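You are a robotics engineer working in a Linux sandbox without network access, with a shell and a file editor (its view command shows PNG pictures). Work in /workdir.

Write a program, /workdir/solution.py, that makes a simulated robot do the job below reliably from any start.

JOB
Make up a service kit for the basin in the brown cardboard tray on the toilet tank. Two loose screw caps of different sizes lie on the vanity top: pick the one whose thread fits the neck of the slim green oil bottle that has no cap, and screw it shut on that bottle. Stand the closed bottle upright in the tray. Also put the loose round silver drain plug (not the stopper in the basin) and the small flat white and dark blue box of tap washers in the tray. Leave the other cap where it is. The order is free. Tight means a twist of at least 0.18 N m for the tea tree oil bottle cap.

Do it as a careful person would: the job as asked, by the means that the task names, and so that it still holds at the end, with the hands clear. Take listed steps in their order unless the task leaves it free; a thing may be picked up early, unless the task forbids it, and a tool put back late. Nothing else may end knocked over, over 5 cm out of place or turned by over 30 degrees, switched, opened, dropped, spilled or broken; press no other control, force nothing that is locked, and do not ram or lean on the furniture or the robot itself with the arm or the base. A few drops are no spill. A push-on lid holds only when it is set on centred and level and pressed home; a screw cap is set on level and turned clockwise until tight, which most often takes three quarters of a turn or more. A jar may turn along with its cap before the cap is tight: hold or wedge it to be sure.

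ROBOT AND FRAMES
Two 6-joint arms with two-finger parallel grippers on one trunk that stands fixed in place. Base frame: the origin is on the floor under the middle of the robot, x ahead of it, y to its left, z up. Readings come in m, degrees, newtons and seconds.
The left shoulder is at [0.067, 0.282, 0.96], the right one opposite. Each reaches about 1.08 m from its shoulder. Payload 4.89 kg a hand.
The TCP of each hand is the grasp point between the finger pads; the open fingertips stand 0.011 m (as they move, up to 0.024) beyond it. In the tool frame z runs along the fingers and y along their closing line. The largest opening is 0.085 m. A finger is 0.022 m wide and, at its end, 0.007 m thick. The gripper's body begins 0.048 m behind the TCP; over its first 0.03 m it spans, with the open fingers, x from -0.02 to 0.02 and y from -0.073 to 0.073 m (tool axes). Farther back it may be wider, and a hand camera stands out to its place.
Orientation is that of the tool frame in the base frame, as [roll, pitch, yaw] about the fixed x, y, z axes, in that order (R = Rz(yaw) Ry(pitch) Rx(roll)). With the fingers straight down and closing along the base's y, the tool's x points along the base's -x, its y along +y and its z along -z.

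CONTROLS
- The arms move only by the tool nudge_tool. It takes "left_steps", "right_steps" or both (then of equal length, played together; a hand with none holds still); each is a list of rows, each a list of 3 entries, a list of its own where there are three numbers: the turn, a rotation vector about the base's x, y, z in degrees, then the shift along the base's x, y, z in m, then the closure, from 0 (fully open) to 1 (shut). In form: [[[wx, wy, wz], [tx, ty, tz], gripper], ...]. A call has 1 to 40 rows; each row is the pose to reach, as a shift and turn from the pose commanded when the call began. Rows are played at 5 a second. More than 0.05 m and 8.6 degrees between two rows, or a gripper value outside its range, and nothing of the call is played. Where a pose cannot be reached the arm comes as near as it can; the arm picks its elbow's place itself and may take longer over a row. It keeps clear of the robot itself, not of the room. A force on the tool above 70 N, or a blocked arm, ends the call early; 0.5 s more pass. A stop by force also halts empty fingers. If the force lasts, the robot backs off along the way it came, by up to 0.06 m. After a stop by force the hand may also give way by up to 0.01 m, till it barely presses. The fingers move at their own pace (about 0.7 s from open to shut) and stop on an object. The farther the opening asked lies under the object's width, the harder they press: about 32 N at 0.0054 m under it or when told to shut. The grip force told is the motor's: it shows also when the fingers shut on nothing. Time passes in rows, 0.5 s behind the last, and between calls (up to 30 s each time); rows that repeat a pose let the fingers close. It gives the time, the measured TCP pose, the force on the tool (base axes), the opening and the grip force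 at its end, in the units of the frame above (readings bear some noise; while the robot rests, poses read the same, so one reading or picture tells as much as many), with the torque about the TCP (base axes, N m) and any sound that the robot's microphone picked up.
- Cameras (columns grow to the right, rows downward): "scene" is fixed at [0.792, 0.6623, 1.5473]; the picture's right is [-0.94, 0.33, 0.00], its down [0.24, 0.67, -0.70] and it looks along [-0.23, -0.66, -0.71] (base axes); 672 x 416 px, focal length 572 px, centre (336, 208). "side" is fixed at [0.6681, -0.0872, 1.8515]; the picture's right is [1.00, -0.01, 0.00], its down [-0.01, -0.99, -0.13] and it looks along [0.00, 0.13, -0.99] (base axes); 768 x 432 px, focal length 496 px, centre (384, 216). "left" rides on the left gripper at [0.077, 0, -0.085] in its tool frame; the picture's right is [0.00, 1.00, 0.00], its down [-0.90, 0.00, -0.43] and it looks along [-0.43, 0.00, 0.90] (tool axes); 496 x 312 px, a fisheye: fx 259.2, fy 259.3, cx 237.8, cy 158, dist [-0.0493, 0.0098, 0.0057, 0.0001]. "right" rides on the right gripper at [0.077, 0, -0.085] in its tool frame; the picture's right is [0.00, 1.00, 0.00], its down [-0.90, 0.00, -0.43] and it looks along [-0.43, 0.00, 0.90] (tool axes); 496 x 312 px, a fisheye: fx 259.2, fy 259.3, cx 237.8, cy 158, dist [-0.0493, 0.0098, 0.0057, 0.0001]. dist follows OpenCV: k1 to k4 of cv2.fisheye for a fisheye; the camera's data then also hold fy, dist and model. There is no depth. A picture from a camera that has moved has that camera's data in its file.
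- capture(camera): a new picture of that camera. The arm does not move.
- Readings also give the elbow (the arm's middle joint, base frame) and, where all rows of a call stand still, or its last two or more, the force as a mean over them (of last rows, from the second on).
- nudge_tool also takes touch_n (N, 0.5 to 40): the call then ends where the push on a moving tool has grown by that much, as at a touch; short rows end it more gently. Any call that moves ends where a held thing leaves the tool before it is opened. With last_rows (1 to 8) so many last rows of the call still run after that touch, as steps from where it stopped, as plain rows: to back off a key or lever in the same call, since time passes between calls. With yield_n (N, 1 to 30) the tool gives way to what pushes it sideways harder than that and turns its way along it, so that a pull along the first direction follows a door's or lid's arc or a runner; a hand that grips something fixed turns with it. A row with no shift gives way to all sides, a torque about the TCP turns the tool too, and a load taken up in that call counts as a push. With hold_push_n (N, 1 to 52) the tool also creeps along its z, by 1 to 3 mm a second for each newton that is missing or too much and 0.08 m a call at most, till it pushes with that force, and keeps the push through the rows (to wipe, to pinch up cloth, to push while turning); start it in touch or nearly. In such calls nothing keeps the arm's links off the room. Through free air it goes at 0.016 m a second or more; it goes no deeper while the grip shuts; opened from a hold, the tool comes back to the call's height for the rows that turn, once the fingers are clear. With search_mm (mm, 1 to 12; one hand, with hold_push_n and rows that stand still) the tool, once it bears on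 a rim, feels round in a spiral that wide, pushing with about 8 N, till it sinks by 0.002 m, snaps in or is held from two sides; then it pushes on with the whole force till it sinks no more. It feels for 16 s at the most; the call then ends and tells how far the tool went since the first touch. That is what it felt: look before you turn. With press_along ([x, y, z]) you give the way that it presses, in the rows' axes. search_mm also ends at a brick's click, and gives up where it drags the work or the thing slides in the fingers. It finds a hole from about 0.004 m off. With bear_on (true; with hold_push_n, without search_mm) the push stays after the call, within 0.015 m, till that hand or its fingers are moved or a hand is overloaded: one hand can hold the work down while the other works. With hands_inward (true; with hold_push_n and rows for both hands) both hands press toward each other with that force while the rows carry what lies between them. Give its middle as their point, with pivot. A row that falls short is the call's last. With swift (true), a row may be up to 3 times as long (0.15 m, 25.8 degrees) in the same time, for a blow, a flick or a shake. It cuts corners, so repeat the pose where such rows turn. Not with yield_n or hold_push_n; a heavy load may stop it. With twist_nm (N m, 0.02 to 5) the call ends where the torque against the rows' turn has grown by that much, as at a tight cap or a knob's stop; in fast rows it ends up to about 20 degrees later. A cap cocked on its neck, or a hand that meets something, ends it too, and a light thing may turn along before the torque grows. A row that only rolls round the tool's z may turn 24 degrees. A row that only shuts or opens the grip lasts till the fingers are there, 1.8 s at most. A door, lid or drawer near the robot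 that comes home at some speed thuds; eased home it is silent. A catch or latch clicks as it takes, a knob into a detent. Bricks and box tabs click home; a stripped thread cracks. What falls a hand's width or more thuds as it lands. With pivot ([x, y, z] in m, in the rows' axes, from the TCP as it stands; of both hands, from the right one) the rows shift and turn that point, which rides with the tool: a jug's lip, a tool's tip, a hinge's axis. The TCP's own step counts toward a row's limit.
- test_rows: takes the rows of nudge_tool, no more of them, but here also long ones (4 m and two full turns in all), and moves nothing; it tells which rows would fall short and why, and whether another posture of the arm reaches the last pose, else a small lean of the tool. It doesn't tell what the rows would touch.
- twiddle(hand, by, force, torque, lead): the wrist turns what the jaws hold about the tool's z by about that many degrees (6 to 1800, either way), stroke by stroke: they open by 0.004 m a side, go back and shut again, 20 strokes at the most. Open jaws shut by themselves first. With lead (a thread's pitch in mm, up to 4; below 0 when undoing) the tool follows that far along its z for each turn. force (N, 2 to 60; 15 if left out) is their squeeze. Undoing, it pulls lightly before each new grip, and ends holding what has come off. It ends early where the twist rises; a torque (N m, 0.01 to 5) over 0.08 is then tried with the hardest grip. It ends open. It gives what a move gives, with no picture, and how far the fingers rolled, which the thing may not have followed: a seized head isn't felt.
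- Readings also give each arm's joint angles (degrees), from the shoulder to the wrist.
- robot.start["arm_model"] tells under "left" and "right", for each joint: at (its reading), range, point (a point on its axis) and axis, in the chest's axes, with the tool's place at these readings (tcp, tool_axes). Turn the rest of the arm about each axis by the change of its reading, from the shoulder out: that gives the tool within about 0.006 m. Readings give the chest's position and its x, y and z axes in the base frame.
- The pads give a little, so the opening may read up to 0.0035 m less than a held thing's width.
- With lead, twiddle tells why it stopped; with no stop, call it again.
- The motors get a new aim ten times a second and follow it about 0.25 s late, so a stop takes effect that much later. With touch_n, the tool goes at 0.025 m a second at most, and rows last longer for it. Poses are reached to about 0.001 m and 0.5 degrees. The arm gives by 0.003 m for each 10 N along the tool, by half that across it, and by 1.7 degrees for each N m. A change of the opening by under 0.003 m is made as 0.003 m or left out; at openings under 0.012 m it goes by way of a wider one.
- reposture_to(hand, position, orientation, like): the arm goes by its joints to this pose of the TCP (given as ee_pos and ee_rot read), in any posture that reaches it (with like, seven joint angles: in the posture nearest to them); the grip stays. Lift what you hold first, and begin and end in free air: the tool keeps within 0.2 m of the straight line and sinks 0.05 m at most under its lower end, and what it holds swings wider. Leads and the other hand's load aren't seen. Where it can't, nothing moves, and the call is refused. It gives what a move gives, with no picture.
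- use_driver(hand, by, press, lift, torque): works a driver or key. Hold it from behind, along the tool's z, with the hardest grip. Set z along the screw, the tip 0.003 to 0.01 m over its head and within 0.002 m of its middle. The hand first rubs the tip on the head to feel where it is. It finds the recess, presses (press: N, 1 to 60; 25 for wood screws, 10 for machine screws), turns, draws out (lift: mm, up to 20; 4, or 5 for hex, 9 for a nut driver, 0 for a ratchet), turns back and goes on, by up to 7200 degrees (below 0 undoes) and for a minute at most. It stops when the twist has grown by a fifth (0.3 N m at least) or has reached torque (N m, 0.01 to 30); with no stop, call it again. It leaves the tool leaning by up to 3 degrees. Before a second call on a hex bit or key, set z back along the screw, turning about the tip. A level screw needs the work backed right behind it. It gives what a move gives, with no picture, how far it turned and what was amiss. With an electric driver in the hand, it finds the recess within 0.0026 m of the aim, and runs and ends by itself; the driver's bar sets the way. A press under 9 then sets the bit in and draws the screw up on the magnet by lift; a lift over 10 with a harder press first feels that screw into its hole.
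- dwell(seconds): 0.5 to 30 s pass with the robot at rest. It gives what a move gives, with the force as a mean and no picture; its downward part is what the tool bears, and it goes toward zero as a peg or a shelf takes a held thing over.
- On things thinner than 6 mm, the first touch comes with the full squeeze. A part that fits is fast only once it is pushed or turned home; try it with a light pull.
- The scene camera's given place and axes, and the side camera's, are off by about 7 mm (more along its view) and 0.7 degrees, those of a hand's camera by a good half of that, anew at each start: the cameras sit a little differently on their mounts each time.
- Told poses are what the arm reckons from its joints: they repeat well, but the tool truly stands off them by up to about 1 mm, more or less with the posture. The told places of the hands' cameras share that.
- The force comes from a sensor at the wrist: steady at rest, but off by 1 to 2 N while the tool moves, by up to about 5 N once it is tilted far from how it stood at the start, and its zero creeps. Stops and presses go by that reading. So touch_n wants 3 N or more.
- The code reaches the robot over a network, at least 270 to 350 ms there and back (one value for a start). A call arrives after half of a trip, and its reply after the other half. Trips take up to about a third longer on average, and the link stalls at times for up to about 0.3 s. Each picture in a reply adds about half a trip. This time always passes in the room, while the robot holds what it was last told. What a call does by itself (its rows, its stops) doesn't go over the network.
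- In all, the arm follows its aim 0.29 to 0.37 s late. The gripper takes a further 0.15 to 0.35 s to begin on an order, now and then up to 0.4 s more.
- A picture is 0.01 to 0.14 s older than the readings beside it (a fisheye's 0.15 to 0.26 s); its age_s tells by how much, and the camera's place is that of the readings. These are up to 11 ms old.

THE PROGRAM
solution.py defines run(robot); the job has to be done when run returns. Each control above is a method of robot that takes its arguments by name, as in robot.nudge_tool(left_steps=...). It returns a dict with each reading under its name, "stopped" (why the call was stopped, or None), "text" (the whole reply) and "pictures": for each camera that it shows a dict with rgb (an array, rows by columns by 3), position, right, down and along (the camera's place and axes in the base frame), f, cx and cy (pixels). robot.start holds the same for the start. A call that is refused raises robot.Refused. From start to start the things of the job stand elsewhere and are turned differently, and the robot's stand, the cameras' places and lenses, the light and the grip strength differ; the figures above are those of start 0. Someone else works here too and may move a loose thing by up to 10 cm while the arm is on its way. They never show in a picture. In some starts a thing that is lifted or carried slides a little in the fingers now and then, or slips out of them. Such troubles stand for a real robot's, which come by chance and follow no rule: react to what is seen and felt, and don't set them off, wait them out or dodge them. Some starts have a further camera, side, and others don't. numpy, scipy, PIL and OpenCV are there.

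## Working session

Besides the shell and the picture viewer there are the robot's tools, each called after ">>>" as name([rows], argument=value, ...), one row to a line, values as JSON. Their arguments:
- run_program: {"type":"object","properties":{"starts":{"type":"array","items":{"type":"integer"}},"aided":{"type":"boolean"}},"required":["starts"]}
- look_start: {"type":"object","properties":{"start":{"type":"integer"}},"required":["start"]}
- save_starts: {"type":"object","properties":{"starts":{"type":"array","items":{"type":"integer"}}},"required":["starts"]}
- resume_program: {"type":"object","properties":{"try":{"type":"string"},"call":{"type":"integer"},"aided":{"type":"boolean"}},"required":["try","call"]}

Start 0 reads:
time_s: 0.0
left_ee_pos: [0.547, 0.3093, 1.0589]
left_ee_rot: [-180.0, 0.1, -180.0]
left_wrist_force: [0.0, 0.0, 0.0]
left_wrist_torque: [0.0, 0.0, 0.0]
left_gripper_width: 0.0851
left_grip_force: 0.0
left_joint angles: [-2.8, -0.3, 0.0, 102.7, 102.5, 90.0, -2.8]
left_elbow: [0.058, 0.4129, 1.3851]
right_ee_pos: [0.5462, -0.1247, 1.048]
right_ee_rot: [180.0, 0.0, -180.0]
right_wrist_force: [0.0, 0.0, 0.0]
right_wrist_torque: [0.0, 0.0, 0.0]
right_gripper_width: 0.0851
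right_grip_force: 0.1
right_joint angles: [17.6, 9.6, 0.0, 93.5, 103.1, 90.0, 17.7]
right_elbow: [0.126, -0.3919, 1.3789]
chest position: [-0.0002, 0.0, 0.96]
chest axes: [[1.0, -0.0002, 0.0], [0.0002, 1.0, 0.0], [0.0, 0.0, 1.0]]
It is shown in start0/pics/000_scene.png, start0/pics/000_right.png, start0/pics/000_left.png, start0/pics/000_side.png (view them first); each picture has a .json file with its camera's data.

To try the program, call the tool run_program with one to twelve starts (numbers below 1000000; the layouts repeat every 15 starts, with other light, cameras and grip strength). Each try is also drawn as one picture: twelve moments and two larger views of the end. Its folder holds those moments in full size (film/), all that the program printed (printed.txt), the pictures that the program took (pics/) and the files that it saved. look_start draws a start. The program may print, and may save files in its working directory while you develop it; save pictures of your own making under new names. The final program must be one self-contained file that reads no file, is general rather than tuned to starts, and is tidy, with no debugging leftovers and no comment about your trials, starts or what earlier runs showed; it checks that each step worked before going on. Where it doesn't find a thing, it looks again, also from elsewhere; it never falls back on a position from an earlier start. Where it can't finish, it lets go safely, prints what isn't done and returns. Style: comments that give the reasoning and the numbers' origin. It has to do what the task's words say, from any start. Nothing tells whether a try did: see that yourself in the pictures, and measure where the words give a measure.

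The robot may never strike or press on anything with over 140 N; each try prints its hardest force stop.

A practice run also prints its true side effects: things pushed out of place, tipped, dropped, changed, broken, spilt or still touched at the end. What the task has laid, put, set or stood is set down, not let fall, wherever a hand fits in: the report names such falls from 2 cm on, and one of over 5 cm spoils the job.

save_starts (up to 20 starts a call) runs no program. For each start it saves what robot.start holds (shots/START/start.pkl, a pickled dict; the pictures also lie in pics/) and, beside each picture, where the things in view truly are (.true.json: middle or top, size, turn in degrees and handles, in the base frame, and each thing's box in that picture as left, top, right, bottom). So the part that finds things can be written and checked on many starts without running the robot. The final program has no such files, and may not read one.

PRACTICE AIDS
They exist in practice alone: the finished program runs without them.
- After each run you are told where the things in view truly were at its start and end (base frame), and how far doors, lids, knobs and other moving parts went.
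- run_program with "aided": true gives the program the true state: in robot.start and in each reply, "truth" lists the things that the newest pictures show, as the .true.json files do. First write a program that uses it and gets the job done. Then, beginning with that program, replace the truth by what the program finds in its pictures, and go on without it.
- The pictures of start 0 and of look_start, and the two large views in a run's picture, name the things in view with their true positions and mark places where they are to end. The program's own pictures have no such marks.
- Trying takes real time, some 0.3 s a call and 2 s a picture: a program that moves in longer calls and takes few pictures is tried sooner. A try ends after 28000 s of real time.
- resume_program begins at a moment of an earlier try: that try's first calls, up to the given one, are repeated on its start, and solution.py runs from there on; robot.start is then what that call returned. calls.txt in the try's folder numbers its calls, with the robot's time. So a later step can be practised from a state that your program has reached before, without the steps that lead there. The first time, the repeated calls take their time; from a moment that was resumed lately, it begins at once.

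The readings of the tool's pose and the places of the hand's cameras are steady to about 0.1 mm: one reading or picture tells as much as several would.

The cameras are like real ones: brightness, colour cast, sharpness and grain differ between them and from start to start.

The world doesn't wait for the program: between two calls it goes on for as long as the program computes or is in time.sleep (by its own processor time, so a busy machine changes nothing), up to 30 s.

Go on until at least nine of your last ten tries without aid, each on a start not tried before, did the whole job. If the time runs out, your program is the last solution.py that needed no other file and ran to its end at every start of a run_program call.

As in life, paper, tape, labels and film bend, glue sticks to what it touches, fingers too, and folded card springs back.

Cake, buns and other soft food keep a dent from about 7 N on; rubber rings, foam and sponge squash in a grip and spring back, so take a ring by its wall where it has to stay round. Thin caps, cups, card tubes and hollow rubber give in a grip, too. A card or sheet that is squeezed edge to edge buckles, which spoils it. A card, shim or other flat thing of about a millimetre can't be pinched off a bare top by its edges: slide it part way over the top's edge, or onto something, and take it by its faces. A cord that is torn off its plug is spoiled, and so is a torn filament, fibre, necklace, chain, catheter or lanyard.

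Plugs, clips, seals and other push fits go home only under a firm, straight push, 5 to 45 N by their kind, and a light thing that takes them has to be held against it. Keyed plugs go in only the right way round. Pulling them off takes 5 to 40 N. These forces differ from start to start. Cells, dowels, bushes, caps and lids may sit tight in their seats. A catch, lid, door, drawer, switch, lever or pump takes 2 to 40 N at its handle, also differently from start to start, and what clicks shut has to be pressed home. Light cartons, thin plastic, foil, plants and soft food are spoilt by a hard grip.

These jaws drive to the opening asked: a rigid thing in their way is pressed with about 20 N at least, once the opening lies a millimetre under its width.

```bash
cd /workdir; ls -laR . | head -60; for f in start0/pics/*.json; do echo $f; cat $f; echo; done; nproc; free -g; python3 -c "import cv2, scipy, numpy; print(cv2.__version__, scipy.__version__, numpy.__version__)"; pip list 2>/dev/null
```

```text
.:
total 16
drwxr-xr-x  4 agent agent 4096 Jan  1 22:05 .
drwxr-xr-x 22 root  root  4096 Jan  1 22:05 ..
drwxr-xr-x  2 agent agent 4096 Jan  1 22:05 pics
drwxr-xr-x  3 agent agent 4096 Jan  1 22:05 start0

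./pics:
total 8
drwxr-xr-x 2 agent agent 4096 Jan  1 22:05 .
drwxr-xr-x 4 agent agent 4096 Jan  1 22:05 ..

./start0:
total 12
drwxr-xr-x 3 agent agent 4096 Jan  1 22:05 .
drwxr-xr-x 4 agent agent 4096 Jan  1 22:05 ..
drwxr-xr-x 2 agent agent 4096 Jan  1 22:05 pics

./start0/pics:
total 1416
drwxr-xr-x 2 agent agent   4096 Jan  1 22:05 .
drwxr-xr-x 3 agent agent   4096 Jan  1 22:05 ..
-rw-r--r-- 1 agent agent    271 Jan  1  1970 000_left.json
-rw-r--r-- 1 agent agent 224914 Jan  1  1970 000_left.png
-rw-r--r-- 1 agent agent    270 Jan  1  1970 000_right.json
-rw-r--r-- 1 agent agent 224316 Jan  1  1970 000_right.png
-rw-r--r-- 1 agent agent    197 Jan  1  1970 000_scene.json
-rw-r--r-- 1 agent agent 422600 Jan  1  1970 000_scene.png
-rw-r--r-- 1 agent agent    196 Jan  1  1970 000_side.json
-rw-r--r-- 1 agent agent 547535 Jan  1  1970 000_side.png
start0/pics/000_left.json
{"position": [0.4707, 0.3089, 1.1436], "right": [-0.0003, 1.0, 0.0003], "down": [0.9018, 0.0001, 0.4322], "along": [0.4322, 0.0005, -0.9018], "f": 259.2, "cx": 237.8, "cy": 158.0, "fy": 259.3, "dist": [-0.0493, 0.0098, 0.0057, 0.0001], "model": "fisheye", "age_s": 0.175}
start0/pics/000_right.json
{"position": [0.4698, -0.1244, 1.1318], "right": [-0.0006, 1.0, 0.0013], "down": [0.9026, -0.0, 0.4304], "along": [0.4304, 0.0014, -0.9026], "f": 259.2, "cx": 237.8, "cy": 158.0, "fy": 259.3, "dist": [-0.0493, 0.0098, 0.0057, 0.0001], "model": "fisheye", "age_s": 0.197}
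start0/pics/000_scene.json
{"position": [0.792, 0.6623, 1.5473], "right": [-0.9429, 0.3332, 0.0], "down": [0.2374, 0.6719, -0.7015], "along": [-0.2337, -0.6615, -0.7126], "f": 571.5, "cx": 336.0, "cy": 208.0, "age_s": 0.102}
start0/pics/000_side.json
{"position": [0.6681, -0.0872, 1.8515], "right": [1.0, -0.0072, 0.0], "down": [-0.0072, -0.9919, -0.1267], "along": [0.0009, 0.1267, -0.9919], "f": 496.2, "cx": 384.0, "cy": 216.0, "age_s": 0.094}
2
               total        used        free      shared  buff/cache   available
Mem:               3           0           3           0           0           3
Swap:              0           0           0
4.12.0 1.16.1 2.3.5
```

View /workdir/start0/pics/000_scene.png

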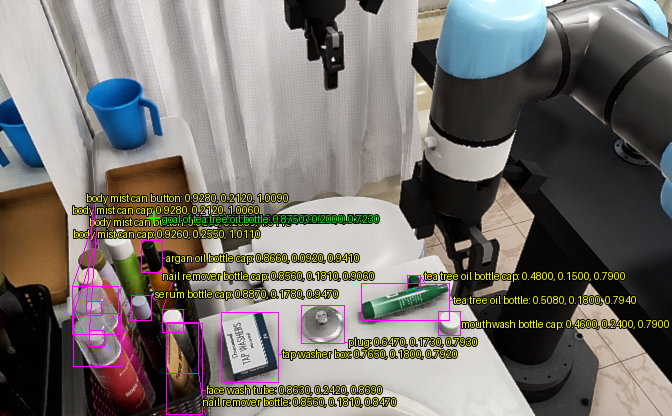

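View /workdir/start0/pics/000_side.png

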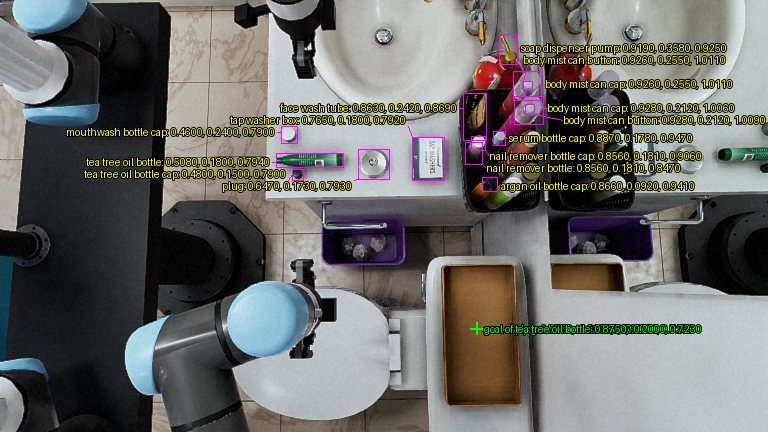

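View /workdir/start0/pics/000_left.png

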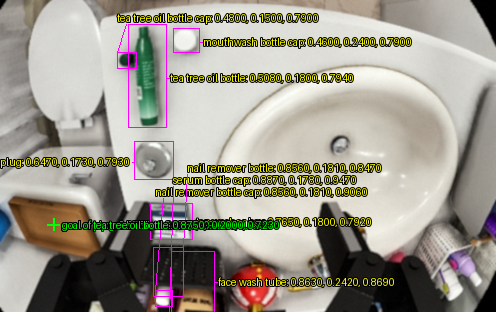

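View /workdir/start0/pics/000_right.png

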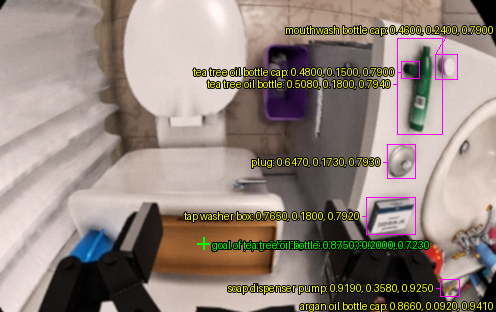

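>>> save_starts(starts=[0,1,2,3,4,5,6,7,8,9,10,11,12,13,14,15,16,17,18,19])

```text
shots/0: start.pkl, pics/000_scene.true.json, pics/000_right.true.json, pics/000_left.true.json, pics/000_side.true.json
shots/1: start.pkl, pics/000_scene.true.json, pics/000_right.true.json, pics/000_left.true.json, pics/000_side.true.json
shots/2: start.pkl, pics/000_scene.true.json, pics/000_right.true.json, pics/000_left.true.json, pics/000_side.true.json
shots/3: start.pkl, pics/000_scene.true.json, pics/000_right.true.json, pics/000_left.true.json, pics/000_side.true.json
shots/4: start.pkl, pics/000_scene.true.json, pics/000_right.true.json, pics/000_left.true.json, pics/000_side.true.json
shots/5: start.pkl, pics/000_scene.true.json, pics/000_right.true.json, pics/000_left.true.json, pics/000_side.true.json
shots/6: start.pkl, pics/000_scene.true.json, pics/000_right.true.json, pics/000_left.true.json, pics/000_side.true.json
shots/7: start.pkl, pics/000_scene.true.json, pics/000_right.true.json, pics/000_left.true.json, pics/000_side.true.json
shots/8: start.pkl, pics/000_scene.true.json, pics/000_right.true.json, pics/000_left.true.json, pics/000_side.true.json
shots/9: start.pkl, pics/000_scene.true.json, pics/000_right.true.json, pics/000_left.true.json, pics/000_side.true.json
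shots/10: start.pkl, pics/000_scene.true.json, pics/000_right.true.json, pics/000_left.true.json, pics/000_side.true.json
shots/11: start.pkl, pics/000_scene.true.json, pics/000_right.true.json, pics/000_left.true.json, pics/000_side.true.json
shots/12: start.pkl, pics/000_scene.true.json, pics/000_right.true.json, pics/000_left.true.json, pics/000_side.true.json
shots/13: start.pkl, pics/000_scene.true.json, pics/000_right.true.json, pics/000_left.true.json, pics/000_side.true.json
shots/14: start.pkl, pics/000_scene.true.json, pics/000_right.true.json, pics/000_left.true.json, pics/000_side.true.json
shots/15: start.pkl, pics/000_scene.true.json, pics/000_right.true.json, pics/000_left.true.json, pics/000_side.true.json
shots/16: start.pkl, pics/000_scene.true.json, pics/000_right.true.json, pics/000_left.true.json, pics/000_side.true.json
shots/17: start.pkl, pics/000_scene.true.json, pics/000_right.true.json, pics/000_left.true.json, pics/000_side.true.json
shots/18: start.pkl, pics/000_scene.true.json, pics/000_right.true.json, pics/000_left.true.json, pics/000_side.true.json
shots/19: start.pkl, pics/000_scene.true.json, pics/000_right.true.json, pics/000_left.true.json, pics/000_side.true.json
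```

```bash
cd /workdir; ls shots/0 shots/0/pics shots/1/pics; cat shots/0/pics/000_side.true.json; echo; python3 -c "
import pickle
d=pickle.load(open('shots/0/start.pkl','rb'))
for k,v in d.items():
    if k=='pictures':
        for c,p in v.items(): print(c,{kk:(vv if kk!='rgb' else vv.shape) for kk,vv in p.items()})
    else: print(k,':',v)
"
```

```text
shots/0:
pics
start.pkl

shots/0/pics:
000_left.json
000_left.png
000_left.true.json
000_right.json
000_right.png
000_right.true.json
000_scene.json
000_scene.png
000_scene.true.json
000_side.json
000_side.png
000_side.true.json

shots/1/pics:
000_left.json
000_left.png
000_left.true.json
000_right.json
000_right.png
000_right.true.json
000_scene.json
000_scene.png
000_scene.true.json
000_side.json
000_side.png
000_side.true.json
{"time_s": 0.0, "things": [{"name": "tea tree oil bottle", "centre": [0.508, 0.18, 0.794], "size": [0.028, 0.028, 0.145], "yaw": -90.0, "tilt": 90, "foot_top_z": [0.78, 0.808], "box": [276, 153, 343, 167]}, {"name": "plug", "centre": [0.647, 0.173, 0.793], "size": [0.068, 0.068, 0.027], "yaw": 110.0, "tilt": 0, "foot_top_z": [0.78, 0.807], "handles": [[0.647, 0.173, 0.802]], "box": [358, 149, 389, 179]}, {"name": "bulb tray", "top": [0.875, -0.2, 0.723], "size": [0.26, 0.13], "yaw": -90.0}, {"name": "tap washer box", "centre": [0.765, 0.18, 0.792], "size": [0.09, 0.065, 0.025], "yaw": -90.0, "tilt": 0, "foot_top_z": [0.78, 0.805], "box": [412, 137, 444, 180]}, {"name": "mouthwash bottle cap", "centre": [0.46, 0.24, 0.79], "size": [0.035, 0.032, 0.02], "yaw": -90.0, "tilt": 0, "foot_top_z": [0.78, 0.8], "box": [281, 126, 297, 143]}, {"name": "tea tree oil bottle cap", "centre": [0.48, 0.15, 0.79], "size": [0.021, 0.02, 0.02], "yaw": -90.0, "tilt": 0, "foot_top_z": [0.78, 0.8], "box": [292,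 169, 303, 180]}, {"name": "nail remover bottle cap", "centre": [0.856, 0.181, 0.906], "size": [0.026, 0.024, 0.02], "yaw": -90.0, "tilt": 0, "foot_top_z": [0.896, 0.916], "box": [471, 136, 485, 150]}, {"name": "serum bottle cap", "centre": [0.887, 0.178, 0.947], "size": [0.019, 0.018, 0.03], "yaw": -90.0, "tilt": 0, "foot_top_z": [0.932, 0.962], "box": [493, 131, 505, 145]}, {"name": "face wash tube", "centre": [0.863, 0.242, 0.869], "size": [0.06, 0.04, 0.154], "yaw": -98.0, "tilt": 0, "foot_top_z": [0.791, 0.946], "box": [463, 93, 486, 140]}, {"name": "body mist can cap", "centre": [0.926, 0.255, 1.011], "size": [0.042, 0.038, 0.05], "yaw": -110.0, "tilt": 0, "foot_top_z": [0.986, 1.036], "box": [513, 71, 541, 100]}, {"name": "body mist can button", "centre": [0.926, 0.255, 1.011], "moves": "slides", "axis": [0.0, 0.0, -1.0], "now": -0.0, "shut_open": [0.0, 0.003], "box": [523, 81, 532, 90]}, {"name": "body mist can cap", "centre": [0.928, 0.212, 1.006], "size": [0.045, 0.04, 0.045], "yaw": -110.0, "tilt": 0, "foot_top_z": [0.984, 1.029], "box": [514, 96, 543, 124]}, {"name": "body mist can button", "centre": [0.928, 0.212, 1.009], "moves": "slides", "axis": [0.0, 0.0, -1.0], "now": -0.0, "shut_open": [0.0, 0.003], "box": [525, 104, 534, 114]}, {"name": "nail remover bottle", "centre": [0.856, 0.181, 0.847], "size": [0.026, 0.026, 0.127], "yaw": -90.0, "tilt": 0, "foot_top_z": [0.784, 0.911], "box": [465, 142, 482, 164]}, {"name": "soap dispenser pump", "centre": [0.919, 0.358, 0.925], "moves": "slides", "axis": [0.0, 0.0, -1.0], "now": -0.0, "shut_open": [0.0, 0.014], "box": [499, 34, 517, 64]}, {"name": "argan oil bottle cap", "centre": [0.866, 0.092, 0.941], "size": [0.019, 0.018, 0.05], "yaw": -90.0, "tilt": 0, "foot_top_z": [0.916, 0.966], "box": [482, 177, 497,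 191]}]}
stopped : None
text : time_s: 0.0
left_ee_pos: [0.547, 0.3093, 1.0589]
left_ee_rot: [-180.0, 0.1, -180.0]
left_wrist_force: [0.0, 0.0, 0.0]
left_wrist_torque: [0.0, 0.0, 0.0]
left_gripper_width: 0.0851
left_grip_force: 0.0
left_joint angles: [-2.8, -0.3, 0.0, 102.7, 102.5, 90.0, -2.8]
left_elbow: [0.058, 0.4129, 1.3851]
right_ee_pos: [0.5462, -0.1247, 1.048]
right_ee_rot: [180.0, 0.0, -180.0]
right_wrist_force: [0.0, 0.0, 0.0]
right_wrist_torque: [0.0, 0.0, 0.0]
right_gripper_width: 0.0851
right_grip_force: 0.1
right_joint angles: [17.6, 9.6, 0.0, 93.5, 103.1, 90.0, 17.7]
right_elbow: [0.126, -0.3919, 1.3789]
chest position: [-0.0002, 0.0, 0.96]
chest axes: [[1.0, -0.0002, 0.0], [0.0002, 1.0, 0.0], [0.0, 0.0, 1.0]]
time_s : 0.0
left_ee_pos : [0.547, 0.3093, 1.0589]
left_ee_rot : [-180.0, 0.1, -180.0]
left_wrist_force : [0.0, 0.0, 0.0]
left_wrist_torque : [0.0, 0.0, 0.0]
left_gripper_width : 0.0851
left_grip_force : 0.0
left_joint angles : [-2.8, -0.3, 0.0, 102.7, 102.5, 90.0, -2.8]
left_elbow : [0.058, 0.4129, 1.3851]
right_ee_pos : [0.5462, -0.1247, 1.048]
right_ee_rot : [180.0, 0.0, -180.0]
right_wrist_force : [0.0, 0.0, 0.0]
right_wrist_torque : [0.0, 0.0, 0.0]
right_gripper_width : 0.0851
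right_grip_force : 0.1
right_joint angles : [17.6, 9.6, 0.0, 93.5, 103.1, 90.0, 17.7]
right_elbow : [0.126, -0.3919, 1.3789]
chest position : [-0.0002, 0.0, 0.96]
chest axes : [[1.0, -0.0002, 0.0], [0.0002, 1.0, 0.0], [0.0, 0.0, 1.0]]
scene {'position': array([0.792 , 0.6623, 1.5473]), 'right': array([-0.9429,  0.3332,  0.    ]), 'down': array([ 0.2374,  0.6719, -0.7015]), 'along': array([-0.2337, -0.6615, -0.7126]), 'f': 571.5, 'cx': 336.0, 'cy': 208.0, 'age_s': 0.102, 'rgb': (416, 672, 3)}
right {'position': array([ 0.4698, -0.1244,  1.1318]), 'right': array([-6.0e-04,  1.0e+00,  1.3e-03]), 'down': array([ 0.9026, -0.    ,  0.4304]), 'along': array([ 0.4304,  0.0014, -0.9026]), 'f': 259.2, 'cx': 237.8, 'cy': 158.0, 'fy': 259.3, 'dist': array([-0.0493,  0.0098,  0.0057,  0.0001]), 'model': 'fisheye', 'age_s': 0.197, 'rgb': (312, 496, 3)}
left {'position': array([0.4707, 0.3089, 1.1436]), 'right': array([-3.e-04,  1.e+00,  3.e-04]), 'down': array([9.018e-01, 1.000e-04, 4.322e-01]), 'along': array([ 4.322e-01,  5.000e-04, -9.018e-01]), 'f': 259.2, 'cx': 237.8, 'cy': 158.0, 'fy': 259.3, 'dist': array([-0.0493,  0.0098,  0.0057,  0.0001]), 'model': 'fisheye', 'age_s': 0.175, 'rgb': (312, 496, 3)}
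side {'position': array([ 0.6681, -0.0872,  1.8515]), 'right': array([ 1.    , -0.0072,  0.    ]), 'down': array([-0.0072, -0.9919, -0.1267]), 'along': array([ 9.000e-04,  1.267e-01, -9.919e-01]), 'f': 496.2, 'cx': 384.0, 'cy': 216.0, 'age_s': 0.094, 'rgb': (432, 768, 3)}
arm_model : {'left': {'at': [-2.79, -0.3, 0.0, 102.73, 102.54, 89.98, -2.82], 'range': [[-170.0, 170.0], [-95.0, 112.0], [0.0, 0.0], [2.0, 164.0], [-66.0, 273.0], [-170.0, 170.0], [-175.0, 175.0]], 'point': [[0.06, 0.42, 0.0], [0.0667, 0.2822, 0.0], [0.0667, 0.2822, 0.0], [0.0581, 0.4129, 0.425], [0.4405, 0.4315, 0.3406], [0.4467, 0.3047, 0.3406], [0.5467, 0.3095, 0.2408]], 'axis': [[0.0, 0.0, -1.0], [-0.0487, 0.9988, 0.0], [0.0, 0.0, 0.0], [-0.0487, 0.9988, 0.0], [0.0487, -0.9988, 0.0], [0.9988, 0.0487, 0.0019], [-0.0019, 0.0003, 1.0]], 'slides': [False, False, False, False, False, False, False], 'tcp': [0.547, 0.3095, 0.0987], 'tool_axes': [[-1.0, 0.0005, -0.0019], [0.0005, 1.0, -0.0003], [0.0019, -0.0003, -1.0]]}, 'right': {'at': [17.65, 9.63, 0.0, 93.47, 103.12, 89.96, 17.65], 'range': [[-170.0, 170.0], [-95.0, 112.0], [0.0, 0.0], [2.0, 164.0], [-66.0, 273.0], [-170.0, 170.0], [-175.0, 175.0]], 'point': [[0.06, -0.42, 0.0], [0.0182, -0.2885, 0.0], [0.0182, -0.2885, 0.0], [0.1257, -0.3918, 0.419], [0.4895, -0.276, 0.3301], [0.451, -0.155, 0.3301], [0.5463, -0.1246, 0.2302]], 'axis': [[0.0, 0.0, 1.0], [-0.3031, 0.9529, 0.0], [0.0, 0.0, 0.0], [-0.3031, 0.9529, 0.0], [0.3031, -0.9529, 0.0], [-0.9529, -0.3031, -0.0003], [0.0001, 0.0008, -1.0]], 'slides': [False, False, False, False, False, False, False], 'tcp': [0.5463, -0.1245, 0.0881], 'tool_axes': [[-1.0, 0.0001, -0.0001], [0.0001, 1.0, 0.0008], [0.0001, 0.0008, -1.0]]}}
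```

```bash
cd /workdir; mkdir -p dev; cat > dev/truth.py <<'E'
import json,glob,pickle,os
def truth(s):
    T={}
    for f in sorted(glob.glob(f'/workdir/shots/{s}/pics/*.true.json')):
        for t in json.load(open(f))['things']:
            T.setdefault(t['name'],t)
    return T
if __name__=='__main__':
  for s in range(20):
    T=truth(s); d=pickle.load(open(f'/workdir/shots/{s}/start.pkl','rb'))
    print('==',s,list(d['pictures']),d['left_ee_pos'],d['right_ee_pos'],d['chest position'],d['chest axes'][0])
    for n,t in T.items():
        if any(k in n for k in ['tea','plug','tray','washer','mouthwash']) or t.get('foot_top_z',[0])[0]<0.783 and 'foot_top_z' in t:
            print('   ',n,t.get('centre',t.get('top')),t.get('size'),t.get('yaw'),t.get('tilt'),t.get('foot_top_z'))
E
python3 dev/truth.py
```

```text
== 0 ['scene', 'right', 'left', 'side'] [0.547, 0.3093, 1.0589] [0.5462, -0.1247, 1.048] [-0.0002, 0.0, 0.96] [1.0, -0.0002, 0.0]
    tea tree oil bottle [0.508, 0.18, 0.794] [0.028, 0.028, 0.145] -90.0 90 [0.78, 0.808]
    plug [0.647, 0.173, 0.793] [0.068, 0.068, 0.027] 110.0 0 [0.78, 0.807]
    bulb tray [0.875, -0.2, 0.723] [0.26, 0.13] -90.0 None None
    tap washer box [0.765, 0.18, 0.792] [0.09, 0.065, 0.025] -90.0 0 [0.78, 0.805]
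    mouthwash bottle cap [0.46, 0.24, 0.79] [0.035, 0.032, 0.02] -90.0 0 [0.78, 0.8]
    tea tree oil bottle cap [0.48, 0.15, 0.79] [0.021, 0.02, 0.02] -90.0 0 [0.78, 0.8]
== 1 ['scene', 'right', 'left', 'side'] [0.4831, 0.3426, 1.0018] [0.6612, -0.2308, 1.0124] [-0.0001, -0.0001, 0.9601] [1.0, -0.0002, 0.0]
    tea tree oil bottle [0.508, 0.18, 0.794] [0.028, 0.028, 0.145] -90.0 90 [0.78, 0.808]
    plug [0.66, 0.242, 0.793] [0.068, 0.068, 0.027] 125.0 0 [0.78, 0.807]
    bulb tray [0.875, -0.2, 0.723] [0.26, 0.13] -90.0 None None
    tap washer box [0.765, 0.18, 0.792] [0.09, 0.065, 0.025] -90.0 0 [0.78, 0.805]
    mouthwash bottle cap [0.46, 0.24, 0.79] [0.035, 0.032, 0.02] -90.0 0 [0.78, 0.8]
    tea tree oil bottle cap [0.48, 0.15, 0.79] [0.021, 0.02, 0.02] -90.0 0 [0.78, 0.8]
    toilet tank lid [0.876, -0.293, 0.698] [0.52, 0.222, 0.043] -90.0 0 [0.677, 0.72]
    bath jug [0.886, -0.477, 0.782] [0.151, 0.109, 0.125] 145.0 0 [0.72, 0.845]
== 2 ['scene', 'right', 'left', 'side'] [0.6777, 0.3646, 1.0047] [0.5837, -0.2555, 1.0283] [-0.0001, 0.0001, 0.9602] [1.0, -0.0002, 0.0]
    tea tree oil bottle [0.458, 0.13, 0.794] [0.028, 0.028, 0.145] -90.0 90 [0.78, 0.808]
    plug [0.596, 0.092, 0.793] [0.068, 0.068, 0.027] -34.0 0 [0.78, 0.807]
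    bulb tray [0.825, -0.25, 0.723] [0.26, 0.13] -90.0 None None
    tap washer box [0.715, 0.13, 0.792] [0.09, 0.065, 0.025] -90.0 0 [0.78, 0.805]
    soap dispenser [0.872, 0.298, 0.841] [0.108, 0.108, 0.122] -160.0 0 [0.78, 0.902]
== 3 ['scene', 'right', 'left', 'side'] [0.636, 0.353, 1.0361] [0.6332, -0.1372, 1.0272] [0.0001, -0.0, 0.96] [1.0, -0.0002, 0.0]
    tea tree oil bottle [0.508, 0.18, 0.794] [0.028, 0.028, 0.145] -90.0 90 [0.78, 0.808]
    plug [0.652, 0.206, 0.793] [0.068, 0.068, 0.027] -93.0 0 [0.78, 0.807]
    bulb tray [0.875, -0.2, 0.723] [0.26, 0.13] -90.0 None None
    tap washer box [0.758, 0.139, 0.792] [0.09, 0.065, 0.025] -120.0 0 [0.78, 0.805]
    mouthwash bottle cap [0.46, 0.24, 0.79] [0.035, 0.032, 0.02] -90.0 0 [0.78, 0.8]
== 4 ['scene', 'right', 'left', 'side'] [0.6193, 0.2982, 1.0377] [0.52, -0.2086, 1.028] [0.0001, 0.0002, 0.9601] [1.0, -0.0002, 0.0]
    tea tree oil bottle [0.508, 0.13, 0.794] [0.028, 0.028, 0.145] -90.0 90 [0.78, 0.808]
    plug [0.636, 0.107, 0.793] [0.068, 0.068, 0.027] -164.0 0 [0.78, 0.807]
    bulb tray [0.875, -0.25, 0.723] [0.26, 0.13] -90.0 None None
    tap washer box [0.765, 0.13, 0.792] [0.09, 0.065, 0.025] -90.0 0 [0.78, 0.805]
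    mouthwash bottle cap [0.46, 0.19, 0.79] [0.035, 0.032, 0.02] -90.0 0 [0.78, 0.8]
    tea tree oil bottle cap [0.48, 0.1, 0.79] [0.021, 0.02, 0.02] -90.0 0 [0.78, 0.8]
== 5 ['scene', 'right', 'left', 'side'] [0.6668, 0.4318, 1.0209] [0.6364, -0.1248, 1.0375] [0.0001, -0.0, 0.9599] [1.0, -0.0002, 0.0]
    tea tree oil bottle [0.508, 0.18, 0.794] [0.028, 0.028, 0.145] -90.0 90 [0.78, 0.808]
    plug [0.655, 0.236, 0.793] [0.068, 0.068, 0.027] 111.0 0 [0.78, 0.807]
    bulb tray [0.875, -0.2, 0.723] [0.26, 0.13] -90.0 None None
    tap washer box [0.765, 0.18, 0.792] [0.09, 0.065, 0.025] -90.0 0 [0.78, 0.805]
    soap dispenser [0.922, 0.348, 0.841] [0.108, 0.108, 0.122] -160.0 0 [0.78, 0.902]
== 6 ['scene', 'right', 'left', 'side'] [0.4984, 0.3444, 1.0844] [0.6315, -0.1576, 1.0418] [0.0, 0.0001, 0.96] [1.0, -0.0002, 0.0]
    tea tree oil bottle [0.508, 0.18, 0.794] [0.028, 0.028, 0.145] -90.0 90 [0.78, 0.808]
    plug [0.652, 0.215, 0.793] [0.068, 0.068, 0.027] 174.0 0 [0.78, 0.807]
    bulb tray [0.875, -0.2, 0.723] [0.26, 0.13] -90.0 None None
    tap washer box [0.747, 0.201, 0.792] [0.09, 0.065, 0.025] -97.0 0 [0.78, 0.805]
    mouthwash bottle cap [0.46, 0.24, 0.79] [0.035, 0.032, 0.02] -90.0 0 [0.78, 0.8]
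    tea tree oil bottle cap [0.48, 0.15, 0.79] [0.021, 0.02, 0.02] -90.0 0 [0.78, 0.8]
== 7 ['scene', 'right', 'left', 'side'] [0.6032, 0.3285, 0.985] [0.5446, -0.131, 1.0588] [-0.0002, -0.0, 0.9599] [1.0, -0.0002, 0.0]
    tea tree oil bottle [0.508, 0.18, 0.794] [0.028, 0.028, 0.145] -90.0 90 [0.78, 0.808]
    plug [0.577, 0.253, 0.793] [0.068, 0.068, 0.027] -75.0 0 [0.78, 0.807]
    bulb tray [0.875, -0.2, 0.723] [0.26, 0.13] -90.0 None None
    tap washer box [0.765, 0.18, 0.792] [0.09, 0.065, 0.025] -90.0 0 [0.78, 0.805]
    mouthwash bottle cap [0.46, 0.24, 0.79] [0.035, 0.032, 0.02] -90.0 0 [0.78, 0.8]
    tea tree oil bottle cap [0.48, 0.15, 0.79] [0.021, 0.02, 0.02] -90.0 0 [0.78, 0.8]
== 8 ['scene', 'right', 'left', 'side'] [0.6057, 0.4469, 1.093] [0.541, -0.1484, 1.0842] [0.0001, -0.0, 0.96] [1.0, 0.0, 0.0]
    tea tree oil bottle [0.458, 0.18, 0.794] [0.028, 0.028, 0.145] -90.0 90 [0.78, 0.808]
    plug [0.509, 0.26, 0.793] [0.068, 0.068, 0.027] -84.0 0 [0.78, 0.807]
    bulb tray [0.825, -0.2, 0.723] [0.26, 0.13] -90.0 None None
    tap washer box [0.627, 0.156, 0.792] [0.09, 0.065, 0.025] -108.0 0 [0.78, 0.805]
    soap dispenser [0.872, 0.348, 0.841] [0.108, 0.108, 0.122] -160.0 0 [0.78, 0.902]
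== 9 ['scene', 'right', 'left', 'side'] [0.6823, 0.3892, 1.031] [0.6605, -0.1853, 0.9906] [-0.0, -0.0001, 0.9602] [1.0, -0.0002, 0.0]
    tea tree oil bottle [0.508, 0.18, 0.794] [0.028, 0.028, 0.145] -90.0 90 [0.78, 0.808]
    plug [0.659, 0.161, 0.793] [0.068, 0.068, 0.027] 158.0 0 [0.78, 0.807]
    bulb tray [0.875, -0.2, 0.723] [0.26, 0.13] -90.0 None None
    tap washer box [0.765, 0.18, 0.792] [0.09, 0.065, 0.025] -90.0 0 [0.78, 0.805]
    soap dispenser [0.922, 0.348, 0.841] [0.108, 0.108, 0.122] -160.0 0 [0.78, 0.902]
== 10 ['scene', 'right', 'left', 'side'] [0.586, 0.4467, 1.0487] [0.5361, -0.1646, 1.0573] [-0.0001, 0.0, 0.96] [1.0, -0.0002, 0.0]
    tea tree oil bottle [0.508, 0.23, 0.794] [0.028, 0.028, 0.145] -90.0 90 [0.78, 0.808]
    plug [0.661, 0.257, 0.793] [0.068, 0.068, 0.027] -156.0 0 [0.78, 0.807]
    bulb tray [0.875, -0.15, 0.723] [0.26, 0.13] -90.0 None None
    tap washer box [0.765, 0.23, 0.792] [0.09, 0.065, 0.025] -90.0 0 [0.78, 0.805]
    mouthwash bottle cap [0.46, 0.29, 0.79] [0.035, 0.032, 0.02] -90.0 0 [0.78, 0.8]
    tea tree oil bottle cap [0.48, 0.2, 0.79] [0.021, 0.02, 0.02] -90.0 0 [0.78, 0.8]
== 11 ['scene', 'right', 'left', 'side'] [0.7049, 0.3151, 1.0276] [0.6859, -0.3257, 1.0124] [0.0001, -0.0003, 0.96] [1.0, -0.0002, 0.0]
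    tea tree oil bottle [0.508, 0.13, 0.794] [0.028, 0.028, 0.145] -90.0 90 [0.78, 0.808]
    plug [0.633, 0.111, 0.793] [0.068, 0.068, 0.027] 78.0 0 [0.78, 0.807]
    bulb tray [0.875, -0.25, 0.723] [0.26, 0.13] -90.0 None None
    tap washer box [0.765, 0.13, 0.792] [0.09, 0.065, 0.025] -90.0 0 [0.78, 0.805]
    soap dispenser [0.922, 0.298, 0.841] [0.108, 0.108, 0.122] -160.0 0 [0.78, 0.902]
== 12 ['scene', 'right', 'left', 'side'] [0.6007, 0.341, 1.091] [0.6147, -0.1704, 1.0444] [-0.0, -0.0, 0.96] [1.0, -0.0002, 0.0]
    tea tree oil bottle [0.458, 0.23, 0.794] [0.028, 0.028, 0.145] -90.0 90 [0.78, 0.808]
    plug [0.605, 0.22, 0.793] [0.068, 0.068, 0.027] -137.0 0 [0.78, 0.807]
    bulb tray [0.825, -0.15, 0.723] [0.26, 0.13] -90.0 None None
    tap washer box [0.715, 0.23, 0.792] [0.09, 0.065, 0.025] -90.0 0 [0.78, 0.805]
== 13 ['scene', 'right', 'left', 'side'] [0.5576, 0.2567, 1.09] [0.6638, -0.2481, 1.0276] [-0.0001, 0.0, 0.9601] [1.0, -0.0002, 0.0]
    tea tree oil bottle [0.508, 0.18, 0.794] [0.028, 0.028, 0.145] -90.0 90 [0.78, 0.808]
    plug [0.639, 0.16, 0.793] [0.068, 0.068, 0.027] -63.0 0 [0.78, 0.807]
    bulb tray [0.875, -0.2, 0.723] [0.26, 0.13] -90.0 None None
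    tap washer box [0.748, 0.227, 0.792] [0.09, 0.065, 0.025] -65.0 0 [0.78, 0.805]
    mouthwash bottle cap [0.46, 0.24, 0.79] [0.035, 0.032, 0.02] -90.0 0 [0.78, 0.8]
    tea tree oil bottle cap [0.48, 0.15, 0.79] [0.021, 0.02, 0.02] -90.0 0 [0.78, 0.8]
== 14 ['scene', 'right', 'left', 'side'] [0.6454, 0.2943, 1.0928] [0.5422, -0.1446, 1.0348] [-0.0001, 0.0, 0.9599] [1.0, -0.0002, 0.0]
    tea tree oil bottle [0.508, 0.18, 0.794] [0.028, 0.028, 0.145] -90.0 90 [0.78, 0.808]
    plug [0.654, 0.199, 0.793] [0.068, 0.068, 0.027] 22.0 0 [0.78, 0.807]
    bulb tray [0.875, -0.2, 0.723] [0.26, 0.13] -90.0 None None
    tap washer box [0.765, 0.18, 0.792] [0.09, 0.065, 0.025] -90.0 0 [0.78, 0.805]
== 15 ['scene', 'right', 'left', 'side'] [0.6416, 0.3894, 0.988] [0.6641, -0.1476, 0.9995] [0.0001, 0.0001, 0.96] [1.0, -0.0002, 0.0]
    tea tree oil bottle [0.508, 0.18, 0.794] [0.028, 0.028, 0.145] -90.0 90 [0.78, 0.808]
    plug [0.647, 0.173, 0.793] [0.068, 0.068, 0.027] 110.0 0 [0.78, 0.807]
    bulb tray [0.875, -0.2, 0.723] [0.26, 0.13] -90.0 None None
    tap washer box [0.765, 0.18, 0.792] [0.09, 0.065, 0.025] -90.0 0 [0.78, 0.805]
    mouthwash bottle cap [0.46, 0.24, 0.79] [0.035, 0.032, 0.02] -90.0 0 [0.78, 0.8]
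    soap dispenser [0.922, 0.348, 0.841] [0.108, 0.108, 0.122] -160.0 0 [0.78, 0.902]
== 16 ['scene', 'right', 'left', 'side'] [0.5656, 0.3184, 1.0328] [0.5521, -0.0915, 1.0722] [-0.0, -0.0, 0.96] [1.0, -0.0002, 0.0]
    tea tree oil bottle [0.508, 0.18, 0.794] [0.028, 0.028, 0.145] -90.0 90 [0.78, 0.808]
    plug [0.66, 0.242, 0.793] [0.068, 0.068, 0.027] 125.0 0 [0.78, 0.807]
    bulb tray [0.875, -0.2, 0.723] [0.26, 0.13] -90.0 None None
    tap washer box [0.765, 0.18, 0.792] [0.09, 0.065, 0.025] -90.0 0 [0.78, 0.805]
    mouthwash bottle cap [0.46, 0.24, 0.79] [0.035, 0.032, 0.02] -90.0 0 [0.78, 0.8]
    tea tree oil bottle cap [0.48, 0.15, 0.79] [0.021, 0.02, 0.02] -90.0 0 [0.78, 0.8]
== 17 ['scene', 'right', 'left', 'side'] [0.5902, 0.2888, 1.0672] [0.539, -0.155, 1.0664] [-0.0, 0.0002, 0.96] [1.0, -0.0002, 0.0]
    tea tree oil bottle [0.458, 0.13, 0.794] [0.028, 0.028, 0.145] -90.0 90 [0.78, 0.808]
    plug [0.596, 0.092, 0.793] [0.068, 0.068, 0.027] -34.0 0 [0.78, 0.807]
    bulb tray [0.825, -0.25, 0.723] [0.26, 0.13] -90.0 None None
    tap washer box [0.715, 0.13, 0.792] [0.09, 0.065, 0.025] -90.0 0 [0.78, 0.805]
    mouthwash bottle cap [0.41, 0.19, 0.79] [0.035, 0.032, 0.02] -90.0 0 [0.78, 0.8]
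== 18 ['scene', 'right', 'left', 'side'] [0.6611, 0.298, 1.0474] [0.5503, -0.1058, 1.0637] [-0.0001, -0.0, 0.9601] [1.0, -0.0002, 0.0]
    tea tree oil bottle [0.508, 0.18, 0.794] [0.028, 0.028, 0.145] -90.0 90 [0.78, 0.808]
    plug [0.652, 0.206, 0.793] [0.068, 0.068, 0.027] -93.0 0 [0.78, 0.807]
    bulb tray [0.875, -0.2, 0.723] [0.26, 0.13] -90.0 None None
    tap washer box [0.758, 0.139, 0.792] [0.09, 0.065, 0.025] -120.0 0 [0.78, 0.805]
== 19 ['scene', 'right', 'left', 'side'] [0.6275, 0.3502, 1.0835] [0.5358, -0.1651, 1.005] [0.0002, -0.0, 0.9601] [1.0, -0.0002, 0.0]
    tea tree oil bottle [0.508, 0.13, 0.794] [0.028, 0.028, 0.145] -90.0 90 [0.78, 0.808]
    plug [0.636, 0.107, 0.793] [0.068, 0.068, 0.027] -164.0 0 [0.78, 0.807]
    bulb tray [0.875, -0.25, 0.723] [0.26, 0.13] -90.0 None None
    tap washer box [0.765, 0.13, 0.792] [0.09, 0.065, 0.025] -90.0 0 [0.78, 0.805]
    tea tree oil bottle cap [0.48, 0.1, 0.79] [0.021, 0.02, 0.02] -90.0 0 [0.78, 0.8]
    mouthwash bottle cap [0.46, 0.19, 0.79] [0.035, 0.032, 0.02] -90.0 0 [0.78, 0.8]
```

```bash
cd /workdir; cat > dev/mont.py <<'E'
import pickle,numpy as np,cv2,sys
def mont(ims,cols):
    h=max(i.shape[0] for i in ims); w=max(i.shape[1] for i in ims)
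    rows=(len(ims)+cols-1)//cols
    M=np.zeros((rows*h,cols*w,3),np.uint8)
    for k,i in enumerate(ims): M[k//cols*h:k//cols*h+i.shape[0],k%cols*w:k%cols*w+i.shape[1]]=i
    return M
if __name__=='__main__':
  for cam in ['scene','left','right','side']:
    ims=[]
    for s in range(15):
        d=pickle.load(open(f'shots/{s}/start.pkl','rb'))
        if cam in d['pictures']:
            i=d['pictures'][cam]['rgb'][:,:,::-1].copy(); cv2.putText(i,str(s),(5,25),0,0.8,(0,0,255),2); ims.append(i)
    cv2.imwrite(f'dev/m_{cam}.png',mont(ims,3 if cam in('scene','side') else 4))
E
python3 dev/mont.py
```

```text
(no output)
```

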